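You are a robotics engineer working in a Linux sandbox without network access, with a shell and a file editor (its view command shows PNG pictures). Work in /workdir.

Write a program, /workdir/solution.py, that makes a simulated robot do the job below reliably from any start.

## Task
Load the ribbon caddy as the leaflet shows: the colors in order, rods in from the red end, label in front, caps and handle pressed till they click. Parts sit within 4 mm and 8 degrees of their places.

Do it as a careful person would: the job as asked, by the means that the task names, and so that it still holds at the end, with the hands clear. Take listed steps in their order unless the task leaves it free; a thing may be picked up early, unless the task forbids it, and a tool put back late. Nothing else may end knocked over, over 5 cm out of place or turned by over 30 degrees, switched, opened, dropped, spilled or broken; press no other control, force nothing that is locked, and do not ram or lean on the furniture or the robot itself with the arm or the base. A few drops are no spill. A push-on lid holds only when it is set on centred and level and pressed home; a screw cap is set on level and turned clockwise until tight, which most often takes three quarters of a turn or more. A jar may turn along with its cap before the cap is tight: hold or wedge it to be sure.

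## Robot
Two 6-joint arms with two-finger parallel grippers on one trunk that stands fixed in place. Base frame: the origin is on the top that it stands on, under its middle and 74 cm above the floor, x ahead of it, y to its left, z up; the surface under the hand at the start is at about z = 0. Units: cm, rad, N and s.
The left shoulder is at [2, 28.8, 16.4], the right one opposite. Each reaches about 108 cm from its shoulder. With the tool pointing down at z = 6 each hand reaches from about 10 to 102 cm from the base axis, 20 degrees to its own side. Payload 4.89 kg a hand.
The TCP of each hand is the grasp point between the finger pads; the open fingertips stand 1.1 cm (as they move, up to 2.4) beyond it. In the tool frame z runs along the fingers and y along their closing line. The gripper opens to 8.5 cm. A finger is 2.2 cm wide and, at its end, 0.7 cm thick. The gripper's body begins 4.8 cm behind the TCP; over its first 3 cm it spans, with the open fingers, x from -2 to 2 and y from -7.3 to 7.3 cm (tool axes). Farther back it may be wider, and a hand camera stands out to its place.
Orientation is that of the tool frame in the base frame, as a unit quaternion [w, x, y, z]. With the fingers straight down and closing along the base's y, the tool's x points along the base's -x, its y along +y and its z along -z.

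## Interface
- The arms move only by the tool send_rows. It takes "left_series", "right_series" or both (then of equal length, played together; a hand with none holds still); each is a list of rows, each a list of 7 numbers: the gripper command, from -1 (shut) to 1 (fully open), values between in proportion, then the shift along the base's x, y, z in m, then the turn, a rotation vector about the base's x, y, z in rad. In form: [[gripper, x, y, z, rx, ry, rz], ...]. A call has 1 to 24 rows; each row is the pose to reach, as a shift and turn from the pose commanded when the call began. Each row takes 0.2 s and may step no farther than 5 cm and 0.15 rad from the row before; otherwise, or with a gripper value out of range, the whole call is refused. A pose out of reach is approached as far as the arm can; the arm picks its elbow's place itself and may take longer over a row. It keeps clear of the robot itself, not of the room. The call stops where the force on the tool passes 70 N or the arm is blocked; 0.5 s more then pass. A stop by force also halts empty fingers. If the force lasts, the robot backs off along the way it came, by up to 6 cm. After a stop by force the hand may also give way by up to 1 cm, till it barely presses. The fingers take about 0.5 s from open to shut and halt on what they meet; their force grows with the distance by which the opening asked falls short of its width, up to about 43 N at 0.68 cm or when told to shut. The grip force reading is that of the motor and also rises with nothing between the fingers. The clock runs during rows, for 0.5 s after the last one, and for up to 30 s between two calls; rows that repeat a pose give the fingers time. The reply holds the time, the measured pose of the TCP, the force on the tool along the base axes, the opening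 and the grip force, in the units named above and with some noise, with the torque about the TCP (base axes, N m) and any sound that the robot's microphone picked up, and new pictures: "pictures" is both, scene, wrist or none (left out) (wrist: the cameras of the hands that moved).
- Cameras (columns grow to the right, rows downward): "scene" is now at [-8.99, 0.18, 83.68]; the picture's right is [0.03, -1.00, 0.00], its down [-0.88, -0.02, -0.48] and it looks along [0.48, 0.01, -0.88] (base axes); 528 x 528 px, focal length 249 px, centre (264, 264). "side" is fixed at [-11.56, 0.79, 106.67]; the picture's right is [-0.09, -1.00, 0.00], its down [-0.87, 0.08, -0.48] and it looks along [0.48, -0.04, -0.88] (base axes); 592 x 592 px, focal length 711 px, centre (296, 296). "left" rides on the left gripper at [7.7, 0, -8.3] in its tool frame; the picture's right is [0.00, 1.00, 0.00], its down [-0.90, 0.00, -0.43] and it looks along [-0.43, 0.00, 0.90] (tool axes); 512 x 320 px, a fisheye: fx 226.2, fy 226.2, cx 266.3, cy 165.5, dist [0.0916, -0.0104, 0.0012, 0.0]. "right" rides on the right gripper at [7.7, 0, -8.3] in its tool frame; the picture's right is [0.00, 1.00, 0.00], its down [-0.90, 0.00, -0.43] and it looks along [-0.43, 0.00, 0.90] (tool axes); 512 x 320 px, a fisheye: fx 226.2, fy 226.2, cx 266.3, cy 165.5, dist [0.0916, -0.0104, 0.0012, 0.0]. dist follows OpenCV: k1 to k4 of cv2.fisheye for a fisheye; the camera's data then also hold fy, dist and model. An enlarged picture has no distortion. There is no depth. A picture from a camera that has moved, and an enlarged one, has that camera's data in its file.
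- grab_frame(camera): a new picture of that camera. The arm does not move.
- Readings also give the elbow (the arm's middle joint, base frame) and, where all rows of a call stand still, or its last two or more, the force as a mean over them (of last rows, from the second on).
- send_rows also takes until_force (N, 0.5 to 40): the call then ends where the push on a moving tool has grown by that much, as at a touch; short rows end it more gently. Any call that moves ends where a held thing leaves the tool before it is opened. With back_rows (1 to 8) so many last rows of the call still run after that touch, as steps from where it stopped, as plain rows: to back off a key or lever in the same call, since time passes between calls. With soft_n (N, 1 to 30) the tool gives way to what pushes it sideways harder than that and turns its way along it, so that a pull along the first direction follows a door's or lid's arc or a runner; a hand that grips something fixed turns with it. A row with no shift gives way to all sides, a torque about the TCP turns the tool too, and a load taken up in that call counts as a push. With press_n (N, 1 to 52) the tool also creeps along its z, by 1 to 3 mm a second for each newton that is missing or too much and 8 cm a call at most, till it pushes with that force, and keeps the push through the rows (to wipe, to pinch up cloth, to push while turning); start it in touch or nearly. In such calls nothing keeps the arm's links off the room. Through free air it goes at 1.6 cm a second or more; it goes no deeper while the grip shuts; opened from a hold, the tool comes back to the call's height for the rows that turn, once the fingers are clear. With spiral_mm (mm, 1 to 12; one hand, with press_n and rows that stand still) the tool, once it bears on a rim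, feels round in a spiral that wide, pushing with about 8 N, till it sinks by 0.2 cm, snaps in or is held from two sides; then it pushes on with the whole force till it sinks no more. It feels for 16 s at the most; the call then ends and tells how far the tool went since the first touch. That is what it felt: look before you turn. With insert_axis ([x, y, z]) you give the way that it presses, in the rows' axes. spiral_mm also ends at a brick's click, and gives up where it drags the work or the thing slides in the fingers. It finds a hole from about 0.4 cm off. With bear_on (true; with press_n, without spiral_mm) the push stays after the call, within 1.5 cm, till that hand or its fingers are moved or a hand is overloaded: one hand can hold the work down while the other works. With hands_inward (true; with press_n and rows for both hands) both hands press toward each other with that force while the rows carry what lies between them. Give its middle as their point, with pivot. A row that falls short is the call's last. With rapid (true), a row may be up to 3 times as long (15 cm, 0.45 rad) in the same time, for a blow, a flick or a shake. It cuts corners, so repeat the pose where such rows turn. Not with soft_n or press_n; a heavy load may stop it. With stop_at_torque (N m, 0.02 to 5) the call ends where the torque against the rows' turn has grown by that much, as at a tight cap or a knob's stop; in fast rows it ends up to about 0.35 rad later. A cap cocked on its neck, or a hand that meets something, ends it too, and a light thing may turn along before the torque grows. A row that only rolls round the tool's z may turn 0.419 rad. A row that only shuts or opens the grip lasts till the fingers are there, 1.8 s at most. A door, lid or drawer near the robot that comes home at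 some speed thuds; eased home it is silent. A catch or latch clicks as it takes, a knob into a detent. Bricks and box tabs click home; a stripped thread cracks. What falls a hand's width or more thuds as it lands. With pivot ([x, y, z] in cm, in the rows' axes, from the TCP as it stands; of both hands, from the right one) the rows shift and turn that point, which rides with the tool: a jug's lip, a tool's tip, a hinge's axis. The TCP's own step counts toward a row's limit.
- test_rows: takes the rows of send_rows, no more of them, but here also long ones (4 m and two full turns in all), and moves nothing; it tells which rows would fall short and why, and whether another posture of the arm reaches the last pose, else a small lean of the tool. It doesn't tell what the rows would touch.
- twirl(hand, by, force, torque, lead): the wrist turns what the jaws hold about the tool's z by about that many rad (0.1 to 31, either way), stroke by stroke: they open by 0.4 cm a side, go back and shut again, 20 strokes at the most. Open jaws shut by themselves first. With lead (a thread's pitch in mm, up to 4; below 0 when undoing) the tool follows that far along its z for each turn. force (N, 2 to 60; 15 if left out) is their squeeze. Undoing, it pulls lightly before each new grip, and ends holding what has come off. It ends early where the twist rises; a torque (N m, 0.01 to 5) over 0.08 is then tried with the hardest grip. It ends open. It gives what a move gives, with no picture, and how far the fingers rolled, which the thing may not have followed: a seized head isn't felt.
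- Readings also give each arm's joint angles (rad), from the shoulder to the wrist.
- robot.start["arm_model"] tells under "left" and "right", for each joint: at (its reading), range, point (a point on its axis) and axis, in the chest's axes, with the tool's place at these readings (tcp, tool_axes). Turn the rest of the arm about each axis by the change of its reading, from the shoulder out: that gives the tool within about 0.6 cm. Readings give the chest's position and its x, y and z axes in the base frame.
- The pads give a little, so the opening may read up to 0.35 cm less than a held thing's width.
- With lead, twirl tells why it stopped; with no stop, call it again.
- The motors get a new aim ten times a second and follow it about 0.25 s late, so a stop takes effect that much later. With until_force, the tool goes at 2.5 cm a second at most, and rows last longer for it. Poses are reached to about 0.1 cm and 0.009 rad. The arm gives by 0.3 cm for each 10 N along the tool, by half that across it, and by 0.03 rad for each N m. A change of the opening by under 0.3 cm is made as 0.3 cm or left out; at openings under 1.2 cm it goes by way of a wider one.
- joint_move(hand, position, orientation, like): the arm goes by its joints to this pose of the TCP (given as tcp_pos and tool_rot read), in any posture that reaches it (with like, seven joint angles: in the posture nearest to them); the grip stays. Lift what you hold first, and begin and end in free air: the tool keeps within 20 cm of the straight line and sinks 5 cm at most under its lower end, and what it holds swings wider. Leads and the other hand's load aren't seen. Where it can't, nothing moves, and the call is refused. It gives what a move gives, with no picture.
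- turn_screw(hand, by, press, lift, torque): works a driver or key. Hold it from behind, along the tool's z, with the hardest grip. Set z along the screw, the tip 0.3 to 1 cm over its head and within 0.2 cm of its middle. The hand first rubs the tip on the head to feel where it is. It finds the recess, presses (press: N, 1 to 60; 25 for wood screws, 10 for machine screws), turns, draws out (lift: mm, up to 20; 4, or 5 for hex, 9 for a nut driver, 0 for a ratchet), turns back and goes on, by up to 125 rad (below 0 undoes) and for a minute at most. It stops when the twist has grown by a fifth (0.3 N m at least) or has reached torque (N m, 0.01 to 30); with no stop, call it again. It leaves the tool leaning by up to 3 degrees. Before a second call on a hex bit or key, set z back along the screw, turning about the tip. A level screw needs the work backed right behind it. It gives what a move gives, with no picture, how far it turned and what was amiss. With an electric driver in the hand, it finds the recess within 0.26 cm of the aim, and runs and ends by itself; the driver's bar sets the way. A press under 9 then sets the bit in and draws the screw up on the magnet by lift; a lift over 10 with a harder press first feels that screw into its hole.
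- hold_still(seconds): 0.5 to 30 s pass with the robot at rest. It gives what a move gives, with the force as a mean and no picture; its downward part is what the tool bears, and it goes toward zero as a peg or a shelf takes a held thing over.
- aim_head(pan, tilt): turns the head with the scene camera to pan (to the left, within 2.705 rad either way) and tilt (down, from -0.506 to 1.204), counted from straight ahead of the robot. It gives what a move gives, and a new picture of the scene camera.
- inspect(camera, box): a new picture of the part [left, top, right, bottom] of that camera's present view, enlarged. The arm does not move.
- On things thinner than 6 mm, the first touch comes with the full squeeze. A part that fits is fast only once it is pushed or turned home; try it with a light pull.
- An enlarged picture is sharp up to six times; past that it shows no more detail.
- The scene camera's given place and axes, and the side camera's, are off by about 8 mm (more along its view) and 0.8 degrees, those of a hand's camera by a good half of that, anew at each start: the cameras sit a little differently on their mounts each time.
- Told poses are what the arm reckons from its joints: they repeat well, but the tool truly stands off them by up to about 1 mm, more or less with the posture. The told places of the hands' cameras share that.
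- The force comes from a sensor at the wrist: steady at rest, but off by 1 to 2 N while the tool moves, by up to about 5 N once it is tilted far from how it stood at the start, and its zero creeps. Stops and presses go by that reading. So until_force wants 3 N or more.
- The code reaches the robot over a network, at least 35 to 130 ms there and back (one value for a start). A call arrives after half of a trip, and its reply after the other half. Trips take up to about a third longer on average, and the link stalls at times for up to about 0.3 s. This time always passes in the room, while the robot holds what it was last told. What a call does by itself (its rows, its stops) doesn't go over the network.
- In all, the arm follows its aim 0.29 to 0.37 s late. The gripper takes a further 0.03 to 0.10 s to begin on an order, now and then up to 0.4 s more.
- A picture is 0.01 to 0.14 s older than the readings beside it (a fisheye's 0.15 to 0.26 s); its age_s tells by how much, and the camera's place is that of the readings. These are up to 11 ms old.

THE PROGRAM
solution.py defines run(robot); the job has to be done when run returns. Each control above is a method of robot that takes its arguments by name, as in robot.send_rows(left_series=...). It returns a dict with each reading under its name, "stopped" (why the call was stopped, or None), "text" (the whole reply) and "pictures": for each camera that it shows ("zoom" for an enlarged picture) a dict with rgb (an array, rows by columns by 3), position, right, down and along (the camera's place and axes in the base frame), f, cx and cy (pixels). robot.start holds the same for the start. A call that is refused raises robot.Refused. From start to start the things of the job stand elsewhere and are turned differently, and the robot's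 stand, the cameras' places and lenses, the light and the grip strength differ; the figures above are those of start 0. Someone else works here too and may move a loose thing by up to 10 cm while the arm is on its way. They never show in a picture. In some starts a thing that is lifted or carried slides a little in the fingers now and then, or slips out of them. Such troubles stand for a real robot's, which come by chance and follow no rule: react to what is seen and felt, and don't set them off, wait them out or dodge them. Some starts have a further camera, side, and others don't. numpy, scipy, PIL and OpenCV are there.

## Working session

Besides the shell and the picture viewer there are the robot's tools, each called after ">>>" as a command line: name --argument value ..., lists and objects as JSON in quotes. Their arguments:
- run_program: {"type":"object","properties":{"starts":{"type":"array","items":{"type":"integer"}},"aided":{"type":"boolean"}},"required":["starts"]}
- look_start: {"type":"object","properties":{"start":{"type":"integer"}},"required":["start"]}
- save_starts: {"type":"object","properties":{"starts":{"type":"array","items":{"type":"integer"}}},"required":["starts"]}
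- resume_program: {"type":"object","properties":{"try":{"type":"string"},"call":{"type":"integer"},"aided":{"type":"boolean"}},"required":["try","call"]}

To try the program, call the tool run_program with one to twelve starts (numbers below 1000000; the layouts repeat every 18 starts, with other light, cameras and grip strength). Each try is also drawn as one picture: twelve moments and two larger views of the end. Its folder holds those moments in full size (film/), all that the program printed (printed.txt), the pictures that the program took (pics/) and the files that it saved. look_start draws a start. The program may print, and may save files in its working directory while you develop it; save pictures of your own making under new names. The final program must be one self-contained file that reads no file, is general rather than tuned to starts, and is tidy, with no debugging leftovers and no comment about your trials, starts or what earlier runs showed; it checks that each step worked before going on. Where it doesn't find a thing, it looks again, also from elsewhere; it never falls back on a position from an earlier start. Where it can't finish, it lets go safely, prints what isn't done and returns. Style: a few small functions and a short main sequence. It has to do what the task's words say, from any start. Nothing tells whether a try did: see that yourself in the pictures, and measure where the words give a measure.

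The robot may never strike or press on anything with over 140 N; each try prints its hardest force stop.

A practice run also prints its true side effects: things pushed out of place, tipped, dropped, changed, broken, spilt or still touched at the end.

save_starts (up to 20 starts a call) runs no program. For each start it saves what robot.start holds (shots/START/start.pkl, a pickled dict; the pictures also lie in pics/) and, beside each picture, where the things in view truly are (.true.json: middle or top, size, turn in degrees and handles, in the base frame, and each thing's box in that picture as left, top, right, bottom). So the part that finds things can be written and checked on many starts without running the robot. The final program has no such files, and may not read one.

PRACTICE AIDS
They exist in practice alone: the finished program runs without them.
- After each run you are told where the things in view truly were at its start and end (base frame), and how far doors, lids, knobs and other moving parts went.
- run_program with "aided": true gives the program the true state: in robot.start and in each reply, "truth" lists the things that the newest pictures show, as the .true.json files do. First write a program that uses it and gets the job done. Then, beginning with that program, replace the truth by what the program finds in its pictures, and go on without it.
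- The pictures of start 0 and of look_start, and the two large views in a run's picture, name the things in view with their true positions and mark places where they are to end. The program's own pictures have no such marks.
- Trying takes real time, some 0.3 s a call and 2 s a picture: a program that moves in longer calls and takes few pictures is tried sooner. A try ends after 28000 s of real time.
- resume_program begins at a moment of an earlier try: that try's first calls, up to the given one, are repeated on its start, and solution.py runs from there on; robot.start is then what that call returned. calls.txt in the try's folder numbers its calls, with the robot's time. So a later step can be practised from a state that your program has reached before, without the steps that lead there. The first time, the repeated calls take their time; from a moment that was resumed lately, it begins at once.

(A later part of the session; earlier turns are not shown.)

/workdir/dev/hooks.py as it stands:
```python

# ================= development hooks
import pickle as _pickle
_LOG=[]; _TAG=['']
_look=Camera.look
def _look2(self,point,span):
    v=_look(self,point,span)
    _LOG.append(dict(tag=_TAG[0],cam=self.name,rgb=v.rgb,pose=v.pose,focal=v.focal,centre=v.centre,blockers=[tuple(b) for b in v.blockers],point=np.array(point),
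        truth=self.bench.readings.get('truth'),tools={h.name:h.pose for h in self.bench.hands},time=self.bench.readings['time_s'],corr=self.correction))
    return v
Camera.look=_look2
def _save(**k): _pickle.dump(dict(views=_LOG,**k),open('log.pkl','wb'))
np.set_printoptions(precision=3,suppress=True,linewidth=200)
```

>>> run_program --starts '[0,6,13]' --aided true

```text
start 0: the program crashed; ended at 22 s after 16 calls; force stops 0; side effects: none; picture: runs/006_start0/film.png
truly, at the start (base frame, cm): purple satin reel middle [28.0, -19.7, 1.7], turned -90.0 degrees; blue satin reel middle [29.0, 15.3, 1.7], turned 73.0 degrees; green satin reel middle [30.9, -34.4, 1.7], turned 121.0 degrees; yellow satin reel middle [37.0, 13.8, 1.7], turned -90.0 degrees; black satin reel middle [39.3, -22.6, 1.7], turned 45.0 degrees; white satin reel middle [14.7, 28.5, 1.7], turned 116.0 degrees; pink satin reel middle [40.7, -31.3, 1.7], turned -138.0 degrees; red satin reel middle [36.6, 30.7, 1.4], turned -134.0 degrees; orange satin reel middle [25.4, -26.2, 1.7], turned -87.0 degrees; brown satin reel middle [43.3, 22.6, 1.4], turned -171.0 degrees; red headed rod middle [18.6, -2.9, 2.4], turned -180.0 degrees; red headed rod middle [15.0, -2.9, 2.4], turned -180.0 degrees; caddy label middle [18.0, -20.2, 2.8], turned -90.0 degrees; white rod cap middle [18.0, 12.3, 1.6], turned -90.0 degrees; white rod cap middle [17.0, 17.0, 1.6], turned 149.0 degrees; caddy handle middle [39.7, -2.7, 1.5], turned -90.0 degrees
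truly, at the end (base frame, cm): purple satin reel middle [28.0, -19.7, 1.7], turned -90.0 degrees; blue satin reel middle [29.0, 15.3, 1.7], turned 73.0 degrees; green satin reel middle [30.9, -34.4, 1.7], turned 121.0 degrees; yellow satin reel middle [37.0, 13.8, 1.7], turned -90.0 degrees; black satin reel middle [39.3, -22.6, 1.7], turned 45.0 degrees; white satin reel middle [14.7, 28.5, 1.7], turned 116.0 degrees; pink satin reel middle [40.7, -31.3, 1.7], turned -138.0 degrees; red satin reel middle [36.6, 30.7, 1.4], turned -134.0 degrees; orange satin reel middle [25.4, -26.2, 1.7], turned -87.0 degrees; brown satin reel middle [43.3, 22.6, 1.4], turned -171.0 degrees; red headed rod middle [18.6, -2.9, 2.4], turned -180.0 degrees; red headed rod middle [15.0, -2.9, 2.4], turned -180.0 degrees; caddy label middle [18.0, -20.2, 2.8], turned -90.0 degrees; white rod cap middle [18.0, 12.3, 1.6], turned -90.0 degrees; white rod cap middle [17.0, 17.0, 1.6], turned 149.0 degrees; caddy handle middle [39.7, -2.7, 1.5], turned -90.0 degrees
scene 0.850909090909091 [27.172 -3.881 -0.589]
Traceback (most recent call last):
  File "solution.py", line 576, in run
    calibrate(b,h); print(h.name,h.caddy[:3,3],rotvec(h.caddy),h.correction[:3,3],rotvec(h.correction))
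    ~~~~~~~~~^^^^^
  File "solution.py", line 533, in calibrate
    raise Trouble(f"the {hand.name} camera does not see the caddy well")
<run_path>.Trouble: the left camera does not see the caddy well

start 6: the program crashed; ended at 22 s after 16 calls; force stops 0; side effects: none; picture: runs/006_start6/film.png
truly, at the start (base frame, cm): purple satin reel middle [31.5, -8.6, 1.7], turned 94.0 degrees; blue satin reel middle [31.2, 31.5, 1.7], turned 147.0 degrees; green satin reel middle [17.2, -15.3, 1.4], turned 79.0 degrees; yellow satin reel middle [42.0, 28.8, 1.7], turned -90.0 degrees; black satin reel middle [42.7, -6.7, 1.7], turned -109.0 degrees; white satin reel middle [31.0, 41.1, 1.7], turned 65.0 degrees; pink satin reel middle [46.0, -15.1, 1.7], turned 169.0 degrees; red satin reel middle [41.6, 37.2, 1.7], turned -143.0 degrees; orange satin reel middle [31.4, -20.1, 1.6], turned 93.0 degrees; brown satin reel middle [19.9, 41.8, 1.7], turned -176.0 degrees; red headed rod middle [23.6, 12.1, 2.4], turned -180.0 degrees; red headed rod middle [20.0, 12.1, 2.4], turned -180.0 degrees; caddy label middle [23.0, -5.2, 2.8], turned -90.0 degrees; white rod cap middle [24.5, 28.5, 1.6], turned 57.0 degrees; white rod cap middle [24.7, 33.3, 1.6], turned -150.0 degrees; caddy handle middle [44.7, 12.3, 1.5], turned -90.0 degrees
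truly, at the end (base frame, cm): purple satin reel middle [31.5, -8.6, 1.7], turned 94.0 degrees; blue satin reel middle [31.2, 31.5, 1.7], turned 147.0 degrees; green satin reel middle [17.2, -15.3, 1.4], turned 79.0 degrees; yellow satin reel middle [42.0, 28.8, 1.7], turned -90.0 degrees; black satin reel middle [42.7, -6.7, 1.7], turned -109.0 degrees; white satin reel middle [31.0, 41.1, 1.7], turned 65.0 degrees; pink satin reel middle [46.0, -15.1, 1.7], turned 169.0 degrees; red satin reel middle [41.6, 37.2, 1.7], turned -143.0 degrees; orange satin reel middle [31.4, -20.1, 1.6], turned 93.0 degrees; brown satin reel middle [19.9, 41.8, 1.7], turned -176.0 degrees; red headed rod middle [23.6, 12.1, 2.4], turned -180.0 degrees; red headed rod middle [20.0, 12.1, 2.4], turned -180.0 degrees; caddy label middle [23.0, -5.2, 2.8], turned -90.0 degrees; white rod cap middle [24.5, 28.5, 1.6], turned 57.0 degrees; white rod cap middle [24.7, 33.3, 1.6], turned -150.0 degrees; caddy handle middle [44.7, 12.3, 1.5], turned -90.0 degrees
scene 0.9135135135135135 [34.691 13.165 -1.561]
Traceback (most recent call last):
  File "solution.py", line 576, in run
    calibrate(b,h); print(h.name,h.caddy[:3,3],rotvec(h.caddy),h.correction[:3,3],rotvec(h.correction))
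    ~~~~~~~~~^^^^^
  File "solution.py", line 533, in calibrate
    raise Trouble(f"the {hand.name} camera does not see the caddy well")
<run_path>.Trouble: the left camera does not see the caddy well

start 13: the program crashed; ended at 23 s after 16 calls; force stops 0; side effects: none; picture: runs/006_start13/film.png
truly, at the start (base frame, cm): purple satin reel middle [33.0, -24.7, 1.7], turned -90.0 degrees; blue satin reel middle [35.3, 8.5, 1.7], turned -171.0 degrees; green satin reel middle [17.4, -35.0, 1.5], turned -78.0 degrees; yellow satin reel middle [45.1, 10.7, 1.7], turned -95.0 degrees; black satin reel middle [42.0, -24.2, 1.7], turned -90.0 degrees; white satin reel middle [32.5, 16.3, 1.7], turned -21.0 degrees; pink satin reel middle [42.4, -40.5, 1.5], turned -63.0 degrees; red satin reel middle [44.1, 21.2, 1.7], turned -52.0 degrees; orange satin reel middle [40.6, -32.3, 1.7], turned 67.0 degrees; brown satin reel middle [17.0, 25.6, 1.3], turned 22.0 degrees; red headed rod middle [23.6, -7.9, 2.4], turned -180.0 degrees; red headed rod middle [20.0, -7.9, 2.4], turned -180.0 degrees; caddy label middle [23.0, -25.2, 2.8], turned -90.0 degrees; white rod cap middle [23.0, 7.3, 1.6], turned -90.0 degrees; white rod cap middle [23.0, 11.8, 1.6], turned -90.0 degrees; caddy handle middle [47.7, -8.2, 0.8], turned -93.0 degrees
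truly, at the end (base frame, cm): purple satin reel middle [33.0, -24.7, 1.7], turned -90.0 degrees; blue satin reel middle [35.3, 8.5, 1.7], turned -171.0 degrees; green satin reel middle [17.4, -35.0, 1.5], turned -78.0 degrees; yellow satin reel middle [45.1, 10.7, 1.7], turned -95.0 degrees; black satin reel middle [42.0, -24.2, 1.7], turned -90.0 degrees; white satin reel middle [32.5, 16.3, 1.7], turned -21.0 degrees; pink satin reel middle [42.4, -40.5, 1.5], turned -63.0 degrees; red satin reel middle [44.1, 21.2, 1.7], turned -52.0 degrees; orange satin reel middle [40.6, -32.3, 1.7], turned 67.0 degrees; brown satin reel middle [17.0, 25.6, 1.3], turned 22.0 degrees; red headed rod middle [23.6, -7.9, 2.4], turned -180.0 degrees; red headed rod middle [20.0, -7.9, 2.4], turned -180.0 degrees; caddy label middle [23.0, -25.2, 2.8], turned -90.0 degrees; white rod cap middle [23.0, 7.3, 1.6], turned -90.0 degrees; white rod cap middle [23.0, 11.8, 1.6], turned -90.0 degrees; caddy handle middle [47.7, -8.2, 0.8], turned -93.0 degrees
scene 0.9254545454545454 [34.398 -7.331 -0.44 ]
Traceback (most recent call last):
  File "solution.py", line 576, in run
    calibrate(b,h); print(h.name,h.caddy[:3,3],rotvec(h.caddy),h.correction[:3,3],rotvec(h.correction))
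    ~~~~~~~~~^^^^^
  File "solution.py", line 533, in calibrate
    raise Trouble(f"the {hand.name} camera does not see the caddy well")
<run_path>.Trouble: the left camera does not see the caddy well
```

```bash
cd /workdir; for d in $(ls -d runs/* | tail -3); do echo $d; cat $d/printed.txt; done
```

```text
runs/006_start0
scene 0.850909090909091 [27.172 -3.881 -0.589]
Traceback (most recent call last):
  File "solution.py", line 576, in run
    calibrate(b,h); print(h.name,h.caddy[:3,3],rotvec(h.caddy),h.correction[:3,3],rotvec(h.correction))
    ~~~~~~~~~^^^^^
  File "solution.py", line 533, in calibrate
    raise Trouble(f"the {hand.name} camera does not see the caddy well")
<run_path>.Trouble: the left camera does not see the caddy well
runs/006_start13
scene 0.9254545454545454 [34.398 -7.331 -0.44 ]
Traceback (most recent call last):
  File "solution.py", line 576, in run
    calibrate(b,h); print(h.name,h.caddy[:3,3],rotvec(h.caddy),h.correction[:3,3],rotvec(h.correction))
    ~~~~~~~~~^^^^^
  File "solution.py", line 533, in calibrate
    raise Trouble(f"the {hand.name} camera does not see the caddy well")
<run_path>.Trouble: the left camera does not see the caddy well
runs/006_start6
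scene 0.9135135135135135 [34.691 13.165 -1.561]
Traceback (most recent call last):
  File "solution.py", line 576, in run
    calibrate(b,h); print(h.name,h.caddy[:3,3],rotvec(h.caddy),h.correction[:3,3],rotvec(h.correction))
    ~~~~~~~~~^^^^^
  File "solution.py", line 533, in calibrate
    raise Trouble(f"the {hand.name} camera does not see the caddy well")
<run_path>.Trouble: the left camera does not see the caddy well
```

```bash
cd /workdir && cat build.sh && wc -l src/*.py dev/*.py && cat src/a_geometry.py src/b_parts.py
```

```text
#!/bin/bash
cd /workdir; cat src/*.py > solution.py
if [ -n "$1" ]; then cat dev/hooks.py "$@" >> solution.py; fi
python3 -c "import ast;ast.parse(open('solution.py').read())"
  168 src/a_geometry.py
   65 src/b_parts.py
  151 src/c_vision.py
  107 src/d_hand.py
   58 src/e_bench.py
   45 dev/base0.py
   38 dev/fitcaddy.py
   39 dev/fitlib.py
   26 dev/gather.py
   13 dev/hooks.py
   37 dev/kin.py
   15 dev/ortho.py
    9 dev/viz.py
  771 total
"""Loads the ribbon caddy: reels, rods, caps, handle and label, in the leaflet's order.

Lengths are in cm and poses are 4 x 4 matrices. The caddy's frame has its origin on the table
under the caddy's middle, x toward its back, y toward its white end and z up.
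"""
import itertools
import math
from collections import namedtuple

import cv2
import numpy as np
from numpy.linalg import inv, norm
from scipy.optimize import least_squares
from scipy.spatial.transform import Rotation

X, Y, Z = np.eye(3)
SAME = np.eye(4)


class Trouble(Exception):
    """A step did not go as it should."""


# ---------------------------------------------------------------- poses

def unit(vector):
    return np.asarray(vector, float) / norm(vector, axis=-1, keepdims=True)


def frame(axes, origin=(0, 0, 0)):
    pose = np.eye(4)
    pose[:3, :3], pose[:3, 3] = axes, origin
    return pose


def shift(vector):
    return frame(np.eye(3), vector)


def turn(axis, degrees):
    return frame(Rotation.from_rotvec(unit(axis) * math.radians(degrees)).as_matrix())


def twist(motion):
    """The pose for a shift and a rotation vector, six numbers in all."""
    return frame(cv2.Rodrigues(np.array(motion[3:], float))[0], motion[:3])


def rotvec(pose):
    return Rotation.from_matrix(pose[:3, :3]).as_rotvec()


def apply(pose, points):
    return np.asarray(points, float) @ pose[:3, :3].T + pose[:3, 3]


def placed(pose, origin):
    """The same axes at another origin."""
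    return frame(pose[:3, :3], origin)


def pointing(z, x, origin=(0, 0, 0)):
    """The pose with this z axis and its x axis as near to x as can be."""
    y = unit(np.cross(z, x))
    return frame(np.column_stack([np.cross(y, unit(z)), y, unit(z)]), origin)


def angle(a, b):
    return math.degrees(math.acos(np.clip(unit(a) @ unit(b), -1, 1)))


# ---------------------------------------------------------------- shapes

Solid = namedtuple("Solid", "pose half round")


def box(x, y, z):
    spans = np.array([x, y, z], float)
    return Solid(shift(spans.mean(1)), np.ptp(spans, axis=1) / 2, False)


def cylinder(radius, z0, z1):
    return Solid(shift([0, 0, (z0 + z1) / 2]), np.array([radius, radius, abs(z1 - z0) / 2]), True)


def moved(solids, pose):
    return [solid._replace(pose=pose @ solid.pose) for solid in solids]


def clearance(solids, points):
    """Each point's distance from the nearest solid, negative inside one."""
    nearest = np.full(points.shape[:-1], 99.0)
    for pose, half, is_round in solids:
        local = np.abs((points - pose[:3, 3]) @ pose[:3, :3])
        if is_round:
            local[..., 0], local[..., 1] = np.hypot(local[..., 0], local[..., 1]), 0
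        excess = local - half
        nearest = np.minimum(nearest, norm(np.maximum(excess, 0), axis=-1) + np.minimum(excess.max(-1), 0))
    return nearest


def hidden(solids, points, eye):
    """Which points a solid hides from the eye."""
    result = np.zeros(len(points), bool)
    for pose, half, is_round in solids:
        start = (points - pose[:3, 3]) @ pose[:3, :3]
        ray = (eye - points) @ pose[:3, :3] + 1e-9
        ends = np.stack([(side * (half - 0.02) - start) / ray for side in (-1, 1)])
        enter, leave = np.maximum(ends.min(0).max(1), 0), np.minimum(ends.max(0).min(1), 1)
        if is_round:
            nearest = -(start * ray)[:, :2].sum(1) / (ray * ray)[:, :2].sum(1)
            closest = start + np.clip(nearest, enter, leave)[:, None] * ray
            leave[norm(closest[:, :2], axis=1) > half[0] - 0.02] = -1
        result |= enter < leave
    return result


def ring(radius, z):
    turns = np.linspace(0, 2 * np.pi, 97)
    return np.column_stack([radius * np.cos(turns), radius * np.sin(turns), np.full(97, z)])


def prism(profile, y0, y1):
    """The edges of an (x, z) profile drawn out along y."""
    faces = [np.array([(x, y, z) for x, z in [*profile, profile[0]]]) for y in (y0, y1)]
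    return faces + [np.array(pair) for pair in zip(faces[0][1:], faces[1][1:])]


def box_edges(x, y, z):
    return prism([(x[0], z[0]), (x[1], z[0]), (x[1], z[1]), (x[0], z[1])], *y)


def along(paths, pitch):
    """Evenly spread points on these paths, and the paths' directions there."""
    points, tangents = [], []
    for path in paths:
        steps = np.diff(path, axis=0)
        marks = np.r_[0, np.cumsum(norm(steps, axis=1))]
        count = math.ceil(marks[-1] / pitch)
        stations = (np.arange(count) + 0.5) * marks[-1] / count
        points.append(np.column_stack([np.interp(stations, marks, column) for column in path.T]))
        tangents.append(unit(steps)[np.searchsorted(marks, stations) - 1])
    return np.vstack(points), np.vstack(tangents)


class Shape:
    """A thing's solids and the edges that show in a picture of it. Round solids lie on its z axis."""

    def __init__(self, solids, edges, pitch):
        self.solids, self.pitch = solids, pitch
        self.points, self.tangents = along(edges, pitch)

    def outline(self, eye):
        """The points and directions of the edges and flanks that are seen from the eye."""
        flanks = []
        for pose, half, is_round in self.solids:
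            if is_round and norm(eye[:2]) > 1.2 * half[0]:
                for side in (-1, 1):
                    bearing = math.atan2(eye[1], eye[0]) + side * math.acos(half[0] / norm(eye[:2]))
                    x, y = half[0] * math.cos(bearing), half[0] * math.sin(bearing)
                    flanks.append(apply(pose, [(x, y, -half[2]), (x, y, half[2])]))
        points, tangents = self.points, self.tangents
        if flanks:
            points, tangents = (np.vstack(pair) for pair in zip((points, tangents), along(flanks, self.pitch)))
        seen = ~hidden(self.solids, points, eye)
        return points[seen], tangents[seen]


# ---------------------------------------------------------------- the kit

MAT_TOP = 0.8
WALL_IN, WALL_OUT, WALL_TOP = 8.85, 9.85, 6.2
POST_TOP, NOTCH_FLOOR = 11.4, 10.0
ROW_X, ROD_Z, POCKET_PITCH = 3.8, 4.62, 3.3
SLOT_X, SLOT_TOP = -7.8, 2.4
HEAD_HALF, ROD_TIP = 0.8, 21.6
ALONG_ROW = turn(X, -90)

# The leaflet's rows, each from the red end to the white one.
BACK_ROW = ("black", "yellow", "green", "blue", "purple")
FRONT_ROW = ("brown", "orange", "red", "pink", "white")


def caddy_shape():
    half = [(7.2, 1.8), (7.2, WALL_TOP), (1.6, WALL_TOP), (1.6, POST_TOP), (0.58, POST_TOP),
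            (0.43, POST_TOP - 0.15), (0.43, NOTCH_FLOOR)]
    profile = half + [(-x, z) for x, z in reversed(half)]
    holder = ((-8.4, -7.2), (-3.4, 3.4), (MAT_TOP, SLOT_TOP))
    solids = [box((-7.2, 7.2), (-WALL_OUT, WALL_OUT), (MAT_TOP, 1.8)), box(*holder)]
    edges = box_edges(*holder)
    edges += [np.array([(SLOT_X + x, y, SLOT_TOP) for y in (-2.85, 2.85)]) for x in (-0.15, 0.15)]
    for side in (-1, 1):
        wall = (side * WALL_IN, side * WALL_OUT)
        solids += [box((-7.2, 7.2), wall, (1.7, WALL_TOP)), box((-1.6, 1.6), wall, (6, NOTCH_FLOOR)),
                   box((0.43, 1.6), wall, (9.8, POST_TOP)), box((-1.6, -0.43), wall, (9.8, POST_TOP)),
                   box((side * 1.6, side * 6), (-8.7, 8.7), (1.7, 3.1))]
        edges += prism(profile, *wall)
        edges += [apply(shift([x, y, ROD_Z]) @ ALONG_ROW, ring(0.47, 0)) for x in (-ROW_X, ROW_X) for y in wall]
    return Shape(solids, edges, 0.4)


def handle_shape():
    bar, tenons = ((-0.8, 0.8), (-8.75, 8.75), (-0.7, 0.7)), ((-0.4, 0.4), (-9.85, 9.85), (-0.4, 0.4))
    return Shape([box(*bar), box(*tenons)], box_edges(*bar) + box_edges(*tenons), 0.2)


CADDY = caddy_shape()
HANDLE = handle_shape()
LABEL = Shape([box((-0.1, 0.1), (-2.8, 2.8), (-1.7, 1.7))], box_edges((-0.1, 0.1), (-2.8, 2.8), (-1.7, 1.7)), 0.15)
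REEL = Shape([cylinder(2.5, 0.8, 0.9), cylinder(2.5, -0.9, -0.8), cylinder(2.3, -0.8, 0.8)],
             [ring(radius, z) for radius in (0.8, 1.25, 2.25, 2.5) for z in (-0.9, 0.9)], 0.25)
ROD = Shape([cylinder(1.0, -0.5, HEAD_HALF), cylinder(0.4, HEAD_HALF, ROD_TIP - 0.3)],
            [ring(0.72, -HEAD_HALF), ring(1.0, -0.5), ring(1.0, HEAD_HALF), ring(0.25, ROD_TIP)], 0.15)
CAP = Shape([cylinder(1.0, -0.8, 0.55)], [ring(1.0, -0.8), ring(0.97, 0.62)], 0.1)


def fingertip(opening):
    """How far the fingertips stand beyond the TCP."""
    return 1.06 + 5.715 * (math.sqrt(1 - ((opening / 2 - 0.53) / 5.715) ** 2) - 0.759)


def gripper_boxes(opening):
    """The hand in the tool frame: pads, fingers, knuckles, body, wrist and camera."""
    tip, pad = fingertip(opening), opening / 2
    spans = [((-2, 2), (-5.6 - pad * 0.4, 5.6 + pad * 0.4), (-7.8, -4.8)), ((-3.6, 3.6), (-3.9, 3.9), (-24, -7.8)),
             ((6, 10.5), (-2, 2), (-12, -7.6))]
    for side in (-1, 1):
        spans += [((-width, width), (side * pad, side * (pad + thickness)), z)
                  for width, thickness, z in ((1.1, 0.7, (tip - 3.75, tip)), (1.1, 1.2, (tip - 4.6, tip - 1.3)),
                                              (1.75, 3.2, (-4.8, tip - 4.5)))]
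    return spans
```

```bash
cd /workdir && cat src/c_vision.py src/d_hand.py src/e_bench.py
```

```text
# ---------------------------------------------------------------- seeing

Fit = namedtuple("Fit", "pose quality")


class View:
    """An undistorted picture, the pose of its camera and the solids known to stand in the way."""

    def __init__(self, rgb, pose, focal, centre, blockers=()):
        self.rgb, self.pose, self.focal, self.centre, self.blockers = rgb, pose, focal, np.array(centre), blockers
        self.size = np.array(rgb.shape[1::-1])
        self.smooth = cv2.GaussianBlur(np.sqrt(rgb.astype(np.float32) * 255), (0, 0), 0.9)

    def project(self, local):
        """The pixels of points that are given in the camera's frame."""
        return local[..., :2] / np.maximum(local[..., 2:], 0.1) * self.focal + self.centre

    def pixels(self, points):
        return self.project(apply(inv(self.pose), points))

    def ground(self, pixels, height):
        """Where the rays through these pixels meet a level plane."""
        rays = np.insert((pixels - self.centre) / self.focal, 2, 1, axis=-1) @ self.pose[:3, :3].T
        return self.pose[:3, 3] + rays * (height - self.pose[2, 3]) / rays[..., 2:]

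    def shows(self, points, margin=3):
        pixels = self.pixels(points)
        inside = ((pixels > margin) & (pixels < self.size - margin)).all(1)
        return inside & ~hidden(self.blockers, points, self.pose[:3, 3])

    def colour(self, points):
        """The median colour at these points, or None where too few of them show."""
        pixels = np.round(self.pixels(points[self.shows(points)])).astype(int)
        if len(pixels) < 0.25 * len(points):
            return None
        return np.median(self.rgb[pixels[:, 1], pixels[:, 0]], axis=0) + 4.0

    def facing(self, plane, half, scale):
        """The picture as a camera would take it that faces this plane squarely, in pixels of scale cm."""
        eye = apply(inv(plane), self.pose[:3, 3])
        count = int(2 * half / scale)
        pose = plane @ frame(np.diag([1, -1, -1]), eye)
        centre = count / 2 + np.array([eye[0], -eye[1]]) / scale
        steps = (np.arange(count) - count / 2) * scale
        grid = np.stack([*np.meshgrid(steps, -steps), np.zeros((count, count))], -1)
        source = self.pixels(apply(plane, grid)).astype(np.float32)
        shrink = self.focal * scale / norm(eye)
        rgb = cv2.GaussianBlur(self.rgb, (0, 0), 0.4 * shrink) if shrink > 1.2 else self.rgb
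        rgb = cv2.remap(rgb, source[..., 0], source[..., 1], cv2.INTER_LINEAR, borderMode=cv2.BORDER_REPLICATE)
        view = View(rgb, pose, eye[2] / scale, centre, self.blockers)
        view.valid = ((source > 0) & (source < self.size - 1)).all(-1)
        return view

    def trace(self, shape, relative):
        """The visible outline of a shape at this pose in the camera's frame: points, pixels and normals."""
        points, tangents = shape.outline(inv(relative)[:3, 3])
        pixels = self.project(apply(relative, points))
        heading = self.project(apply(relative, points + 0.01 * tangents)) - pixels
        keep = ((pixels > 3) & (pixels < self.size - 3)).all(1)
        keep &= norm(heading, axis=1) > 0.003 * self.focal / norm(relative[:3, 3])
        keep &= ~hidden(self.blockers, apply(self.pose @ relative, points), self.pose[:3, 3])
        return points[keep], pixels[keep], unit(heading[keep])[:, ::-1] * (1, -1)

    def edges_near(self, pixels, normals, reach):
        """How far along each normal the likeliest edge lies, and whether there is one."""
        offsets = np.arange(-reach - 1, reach + 1.01, 0.5)
        profile = 0
        for aside in (-2, 0, 2):
            spots = (pixels + aside * normals[:, ::-1] * (1, -1))[:, None] + normals[:, None] * offsets[:, None]
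            spots = spots.astype(np.float32)
            profile += cv2.remap(self.smooth, spots[..., 0], spots[..., 1], cv2.INTER_LINEAR,
                                 borderMode=cv2.BORDER_REPLICATE) / 3
        slope = norm(profile[:, 2:] - profile[:, :-2], axis=2)
        before, here, after, offsets = slope[:, :-2], slope[:, 1:-1], slope[:, 2:], offsets[2:-2]
        peaks = np.where((here > before) & (here >= after) & (here > 2.5), here, 0)
        best = np.arange(len(pixels)), (np.minimum(peaks, 25) * np.exp(-(offsets / reach) ** 2)).argmax(1)
        bend = np.minimum(before - 2 * here + after, -1e-6)
        return offsets[best[1]] + np.clip(0.25 * ((before - after) / bend)[best], -0.5, 0.5), peaks[best] > 0

    def edge_field(self):
        """Each pixel's edge direction as a doubled angle, of a length that saturates with the contrast."""
        dx, dy = (cv2.Sobel(self.smooth, cv2.CV_32F, *order, scale=1 / 8) for order in ((1, 0), (0, 1)))
        field = np.stack([(dx * dx - dy * dy).sum(2), (2 * dx * dy).sum(2)], -1)
        return field / ((dx * dx + dy * dy).sum(2, keepdims=True) + 12) * self.valid[..., None]


def scan(shape, view, poses, radius, scale, count=1, plane=None):
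    """The best matches for a shape that lies like one of these poses, shifted in a plane by up to radius."""
    plane = shift(poses[0][:3, 3]) if plane is None else plane
    flat = view.facing(plane, radius + 1.2 * norm(shape.points, axis=1).max(), scale)
    field = flat.edge_field()
    reach = int(radius / scale)
    scores = np.full((len(poses), 2 * reach + 1, 2 * reach + 1), -1, np.float32)
    for score, pose in zip(scores, poses):
        _, pixels, normals = flat.trace(shape, inv(flat.pose) @ pose)
        if len(pixels) < 12:
            continue
        spots = np.round(pixels).astype(int)
        low, size = spots.min(0), np.ptp(spots, axis=0) + 1
        stencil = np.zeros((size[1], size[0], 2), np.float32)
        doubled = np.column_stack([normals[:, 0] ** 2 - normals[:, 1] ** 2, 2 * normals.prod(1)])
        np.add.at(stencil, tuple((spots - low).T[::-1]), doubled / (len(spots) + 20))
        padded = np.pad(field, ((reach, reach), (reach, reach), (0, 0)))
        window = padded[low[1]:low[1] + size[1] + 2 * reach, low[0]:low[0] + size[0] + 2 * reach]
        score[:] = cv2.matchTemplate(window, stencil, cv2.TM_CCORR)
    best, found = scores.max(0), []
    for _ in range(count):
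        row, column = np.unravel_index(best.argmax(), best.shape)
        offset = plane[:3, :3] @ [(column - reach) * scale, (reach - row) * scale, 0]
        found.append(Fit(shift(offset) @ poses[scores[:, row, column].argmax()], float(best[row, column])))
        cv2.circle(best, (int(column), int(row)), int(1.5 / scale), -1, -1)
    return found


def refine(shape, views, relative, spread, reaches):
    """Adjusts the numbers x until the shape, at relative(x, view) from each camera, lies on the pictures' edges.

    Gives x and the share of the outline that found an edge.
    """
    x, spread = np.zeros(len(spread)), np.array(spread, float)
    for reach in reaches:
        matches, wanted = [], 20
        for view in views:
            points, pixels, normals = view.trace(shape, relative(x * spread, view))
            if len(points):
                offsets, found = view.edges_near(pixels, normals, reach)
                matches.append((view, points[found], (pixels + offsets[:, None] * normals)[found], normals[found]))
                wanted += len(points)

        def misses(x):
            return np.concatenate([[]] + [
                ((view.project(apply(relative(x * spread, view), points)) - targets) * normals).sum(1)
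                for view, points, targets, normals in matches])

        def cost(x):
            miss = misses(x) / (0.35 * reach)
            return np.r_[0.7 * np.sign(miss) * np.sqrt(np.log1p(miss ** 2)), x]

        x = least_squares(cost, x, max_nfev=12).x
    return x * spread, (np.abs(misses(x)) < 1.2).sum() / wanted


def fit(shape, views, guess, spread, reaches=(6, 4, 3, 2), axes=None):
    """The pose near guess that suits the pictures. Spread tells how free it is along and about the axes."""
    pivot = placed(guess if axes is None else axes, guess[:3, 3])
    rest = inv(pivot) @ guess
    to_camera = {view: inv(view.pose) @ pivot for view in views}
    x, quality = refine(shape, views, lambda x, view: to_camera[view] @ twist(x) @ rest, spread, reaches)
    return Fit(pivot @ twist(x) @ rest, quality)


# ---------------------------------------------------------------- the robot

DOWN = frame(np.diag([-1, 1, -1]))
FULL_OPENING = 8.52


def camera_pose(picture):
    return pointing(picture["along"], picture["right"], picture["position"])


def between(start, end, share):
    """A pose on the way from start to end; the turn never winds the wrist the long way round."""
    first, last = rotvec(start @ DOWN), rotvec(end @ DOWN)
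    origin = start[:3, 3] + share * (end[:3, 3] - start[:3, 3])
    return placed(twist([0, 0, 0, *(first + share * (last - first))]) @ DOWN, origin)


def steps(route, stride):
    """The poses along a route, at most stride cm and 0.14 rad apart."""
    poses = []
    for start, end in itertools.pairwise(route):
        turning = norm(rotvec(end @ DOWN) - rotvec(start @ DOWN))
        count = max(1, math.ceil(max(norm(end[:3, 3] - start[:3, 3]) / stride, turning / 0.14)))
        poses += [between(start, end, (index + 1) / count) for index in range(count)]
    return poses


class Camera:
    """One of the robot's cameras, with the correction that its told pose needs."""

    def __init__(self, bench, name):
        self.bench, self.name, self.correction = bench, name, SAME
        self.first = bench.robot.start["pictures"][name]

    def told_pose(self):
        return camera_pose(self.first)

    def look(self, point, span):
        """An enlarged view that takes in span cm around a point."""
        local, lens = apply(inv(self.told_pose() @ self.correction), point), self.first
        off_axis, aside = math.radians(angle(local, Z)), unit(local[:2] + 1e-9)
        radius = off_axis * (1 + lens["dist"][0] * off_axis ** 2) if "dist" in lens else math.tan(off_axis)
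        size = np.array(lens["rgb"].shape[1::-1])
        half = int(np.clip(lens["f"] * math.atan(span / 2 / norm(local)), size[0] / 12, size[1] / 2))
        x, y = np.clip([lens["cx"], lens["cy"]] + lens["f"] * radius * aside, half, size - half).astype(int).tolist()
        reply = self.bench.call("inspect", camera=self.name, box=[x - half, y - half, x + half, y + half])
        picture = reply["pictures"]["zoom"]
        blockers = [solid for hand in self.bench.hands for solid in hand.solids()]
        return View(picture["rgb"], camera_pose(picture) @ self.correction, picture["f"],
                    (picture["cx"] - 0.5, picture["cy"] - 0.5), blockers)


class Hand(Camera):
    """An arm with its gripper and camera. Side is 1 for the left one and -1 for the right one."""

    def __init__(self, bench, name, side):
        super().__init__(bench, name)
        self.side, self.width = side, FULL_OPENING
        self.mount = inv(self.pose) @ camera_pose(self.first)

    def reading(self, name):
        return self.bench.readings[f"{self.name}_{name}"]

    @property
    def pose(self):
        return frame(Rotation.from_quat(np.roll(self.reading("tool_rot"), -1)).as_matrix(), self.reading("tcp_pos"))

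    def told_pose(self):
        return self.pose @ self.mount

    def solids(self):
        return moved([box(*spans) for spans in gripper_boxes(self.reading("opening"))], self.pose)

    def series(self, poses):
        here, grip = self.pose, 2 * self.width / FULL_OPENING - 1
        rows = [[grip, *((pose - here)[:3, 3] / 100).tolist(), *rotvec(pose @ inv(here)).tolist()] for pose in poses]
        return {f"{self.name}_series": rows}

    def reaches(self, *route):
        poses = [between(start, end, share) for start, end in itertools.pairwise([self.pose, *route])
                 for share in (0.33, 0.67, 1)]
        return "fall short" not in self.bench.call("test_rows", **self.series(poses))["text"]

    def move(self, *route, stride=3.5, **options):
        """Follows the route. With until_force it tells whether it ended at a touch."""
        poses = steps([self.pose, *route], stride) + [route[-1]]
        for index in range(0, len(poses), 21):
            reply = self.bench.call("send_rows", **self.series(poses[index:index + 21]), **options)
            if reply["stopped"] and "as much as was asked" in reply["stopped"]:
                return True
            if reply["stopped"]:
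                raise Trouble(f"the {self.name} hand was stopped: {reply['stopped']}")
        if "press_n" not in options and norm((self.pose - route[-1])[:3, 3]) > 1:
            raise Trouble(f"the {self.name} hand fell short")
        return False

    def fingers(self, width):
        self.width = width
        self.bench.call("send_rows", **self.series([self.pose]))
        return self.reading("opening")

    def viewpoint(self, point, heading, up, distance):
        """The tool's pose for looking at a point along heading, with the picture's top toward up."""
        camera = pointing(heading, np.cross(heading, up), point - unit(heading) * distance)
        return camera @ inv(self.mount @ self.correction)


# ---------------------------------------------------------------- the workplace

class Bench:
    """The robot and what it knows of the things before it."""

    def __init__(self, robot):
        self.robot, self.readings, self.clicks = robot, dict(robot.start), 0
        self.left, self.right = self.hands = Hand(self, "left", 1), Hand(self, "right", -1)
        self.head = Camera(self, "scene")
        self.caddy, self.leaflet = None, None

    def call(self, control, **arguments):
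        reply = getattr(self.robot, control)(**arguments)
        self.readings.update(reply)
        return reply

    def park(self, hand):
        rest = placed(DOWN, [38, 44 * hand.side, 26])
        hand.move(placed(hand.pose, [*hand.pose[:2, 3], max(26, hand.pose[2, 3])]), rest)


def sight_caddy(view, guess, radius):
    """The caddy's pose as one view shows it."""
    turns = range(-30, 31, 3) if radius > 10 else (-3, -1.5, 0, 1.5, 3)
    poses = [guess @ turn(Z, degrees) for degrees in turns]
    rough = scan(CADDY, view, poses, radius, 0.2, plane=guess @ shift(5 * Z))[0].pose
    return fit(CADDY, [view], rough, [1, 1, 1, 0.02, 0.02, 0.02], (10, 6, 4, 3, 2))


def calibrate(bench, hand):
    """Views the caddy from several sides; finds the hand camera's correction and the caddy's pose."""
    inward, sightings, caddy = -hand.side * Y, [], bench.caddy
    for heading, up in ((-Z, -X), (0.55 * X - Z, -X), (0.7 * inward - Z, -inward), (0.1 * inward - Z, inward)):
        middle = apply(caddy, 4 * Z)
        hand.move(hand.viewpoint(middle, caddy[:3, :3] @ heading, caddy[:3, :3] @ up, 30))
        view = hand.look(middle, 30)
        seen = sight_caddy(view, caddy, 2 if sightings else 6)
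        if seen.quality > 0.4:
            caddy = pointing(Z, seen.pose[:3, 0], [*seen.pose[:2, 3], 0])
            sightings.append((view, *view.trace(CADDY, inv(view.pose) @ seen.pose)[:2]))
    if len(sightings) < 3:
        raise Trouble(f"the {hand.name} camera does not see the caddy well")

    def unpack(x):
        x = x * [0.5, 0.5, 0.5, 0.01, 0.01, 0.01, 3, 3, 0.05, 0.001, 0.001, 0.1]
        return twist(x[:6]), caddy @ twist(x[6:])

    def cost(x):
        correction, pose = unpack(x)
        misses = [view.project(apply(inv(view.pose @ correction) @ pose, points)) - pixels
                  for view, points, pixels in sightings]
        return np.r_[0.15 * np.concatenate(misses).ravel(), x]

    correction, hand.caddy = unpack(least_squares(cost, np.zeros(12)).x)
    hand.correction = hand.correction @ correction
    bench.caddy = hand.caddy
```

```bash
cd /workdir && cat dev/hooks.py dev/gather.py dev/viz.py tmp/mont.py tmp/tr.py; ls runs runs/006*
```

```text
# ================= development hooks
import pickle as _pickle
_LOG=[]; _TAG=['']
_look=Camera.look
def _look2(self,point,span):
    v=_look(self,point,span)
    _LOG.append(dict(tag=_TAG[0],cam=self.name,rgb=v.rgb,pose=v.pose,focal=v.focal,centre=v.centre,blockers=[tuple(b) for b in v.blockers],point=np.array(point),
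        truth=self.bench.readings.get('truth'),tools={h.name:h.pose for h in self.bench.hands},time=self.bench.readings['time_s'],corr=self.correction))
    return v
Camera.look=_look2
def _save(**k): _pickle.dump(dict(views=_LOG,**k),open('log.pkl','wb'))
np.set_printoptions(precision=3,suppress=True,linewidth=200)
def run(robot):
    b=Bench(robot)
    T=robot.start['truth']; T=T['things'] if isinstance(T,dict) else T
    try:
        for h in b.hands: b.park(h)
        _TAG[0]='scene'
        v=b.head.look([33,0,3],70)
        f=sight_caddy(v,shift([33,0,0]),25); print('scene',f.quality,f.pose[:3,3])
        b.caddy=pointing(Z,f.pose[:3,0],[*f.pose[:2,3],0])
        for y in (-22,0,22): b.head.look(apply(b.caddy,[2,y,2]),50)
        b.head.look(apply(b.caddy,[25,0,12]),70)
        for h in b.hands:
            _TAG[0]='cal'
            calibrate(b,h); print(h.name,h.caddy[:3,3],rotvec(h.caddy),h.correction[:3,3],rotvec(h.correction))
            _TAG[0]='leaf'
            if h.side==1:
                h.move(h.viewpoint(apply(b.caddy,[24,0,10]),X-Z*.9,-X,42)); h.look(apply(b.caddy,[24,0,10]),70)
            for t in T:
                p=np.array(t['centre'])
                if (p[1]-b.caddy[1,3]>3)!=(h.side==1): continue
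                _TAG[0]='hover:'+t['name']
                pose=h.viewpoint(p,-Z+.15*X,-X,28 if 'rod'==t['name'][-3:] or 'handle' in t['name'] else 24)
                if not h.reaches(pose): print('no reach',t['name'],p); continue
                h.move(pose); h.look(p,28 if 'rod'==t['name'][-3:] or 'handle' in t['name'] else 14)
            b.park(h)
    finally: _save(caddy=b.caddy,truth=T)
import sys; sys.path.insert(0,'/workdir/tmp')
from mont import mont
import cv2, numpy as np
def overlay(view,items,scale=1):
    im=cv2.resize(np.ascontiguousarray(view.rgb[:,:,::-1]),None,fx=scale,fy=scale,interpolation=cv2.INTER_CUBIC)
    for k,(shape,pose) in enumerate(items):
        _,px,_=view.trace(shape,np.linalg.inv(view.pose)@pose)
        for u in (px+.5)*scale-.5: cv2.circle(im,tuple(np.round(u*16).astype(int)),10,(0,255,0),-1,cv2.LINE_AA,4)
    return im
import sys,cv2,numpy as np
def mont(files,out,cols=3,size=None):
    ims=[cv2.imread(f) if isinstance(f,str) else f for f in files]
    h=max(i.shape[0] for i in ims); w=max(i.shape[1] for i in ims)
    ims=[cv2.copyMakeBorder(i,0,h-i.shape[0],0,w-i.shape[1],0) for i in ims]
    while len(ims)%cols: ims.append(np.zeros_like(ims[0]))
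    m=np.vstack([np.hstack(ims[j:j+cols]) for j in range(0,len(ims),cols)])
    if size: m=cv2.resize(m,None,fx=size,fy=size,interpolation=cv2.INTER_AREA if size<1 else cv2.INTER_CUBIC)
    cv2.imwrite(out,m)
if __name__=='__main__':
    mont(sys.argv[4:],sys.argv[1],int(sys.argv[2]),float(sys.argv[3]))
import json,glob,pickle
import sys
def truth(i):
    d={}
    for c in ['scene','side','left','right']:
        try: t=json.load(open(f'shots/{i}/pics/000_{c}.true.json'))['things']
        except: continue
        for x in t:
            k=(x['name'],tuple(x['centre']))
            d[k]=x
    return list(d.values())
if __name__=='__main__':
  T=[truth(i) for i in range(18)]
  names=sorted({x['name'] for t in T for x in t})
  for n in names:
    print(n, [x['size'] for x in T[0] if x['name']==n][:1])
    print('   ',' | '.join(';'.join('%.1f,%.1f,%.1f y%d t%d'%(*x['centre'],x['yaw'],x['tilt']) for x in t if x['name']==n) for t in T))
  for i in range(18):
    s=pickle.load(open(f'shots/{i}/start.pkl','rb'))
    print(i,s['left_tcp_pos'],s['right_tcp_pos'],s['head pan, tilt'],s['chest position'],s['pictures']['scene']['position'],s['pictures']['scene']['f'],s['pictures']['left']['f'])
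runs:
002_start0
003_start0
004_start0
005_start0
006_start0
006_start13
006_start6

runs/006_start0:
calls.txt
film
film.png
log.pkl
pics
printed.txt
solution.py

runs/006_start13:
calls.txt
film
film.png
log.pkl
pics
printed.txt
solution.py

runs/006_start6:
calls.txt
film
film.png
log.pkl
pics
printed.txt
solution.py
```

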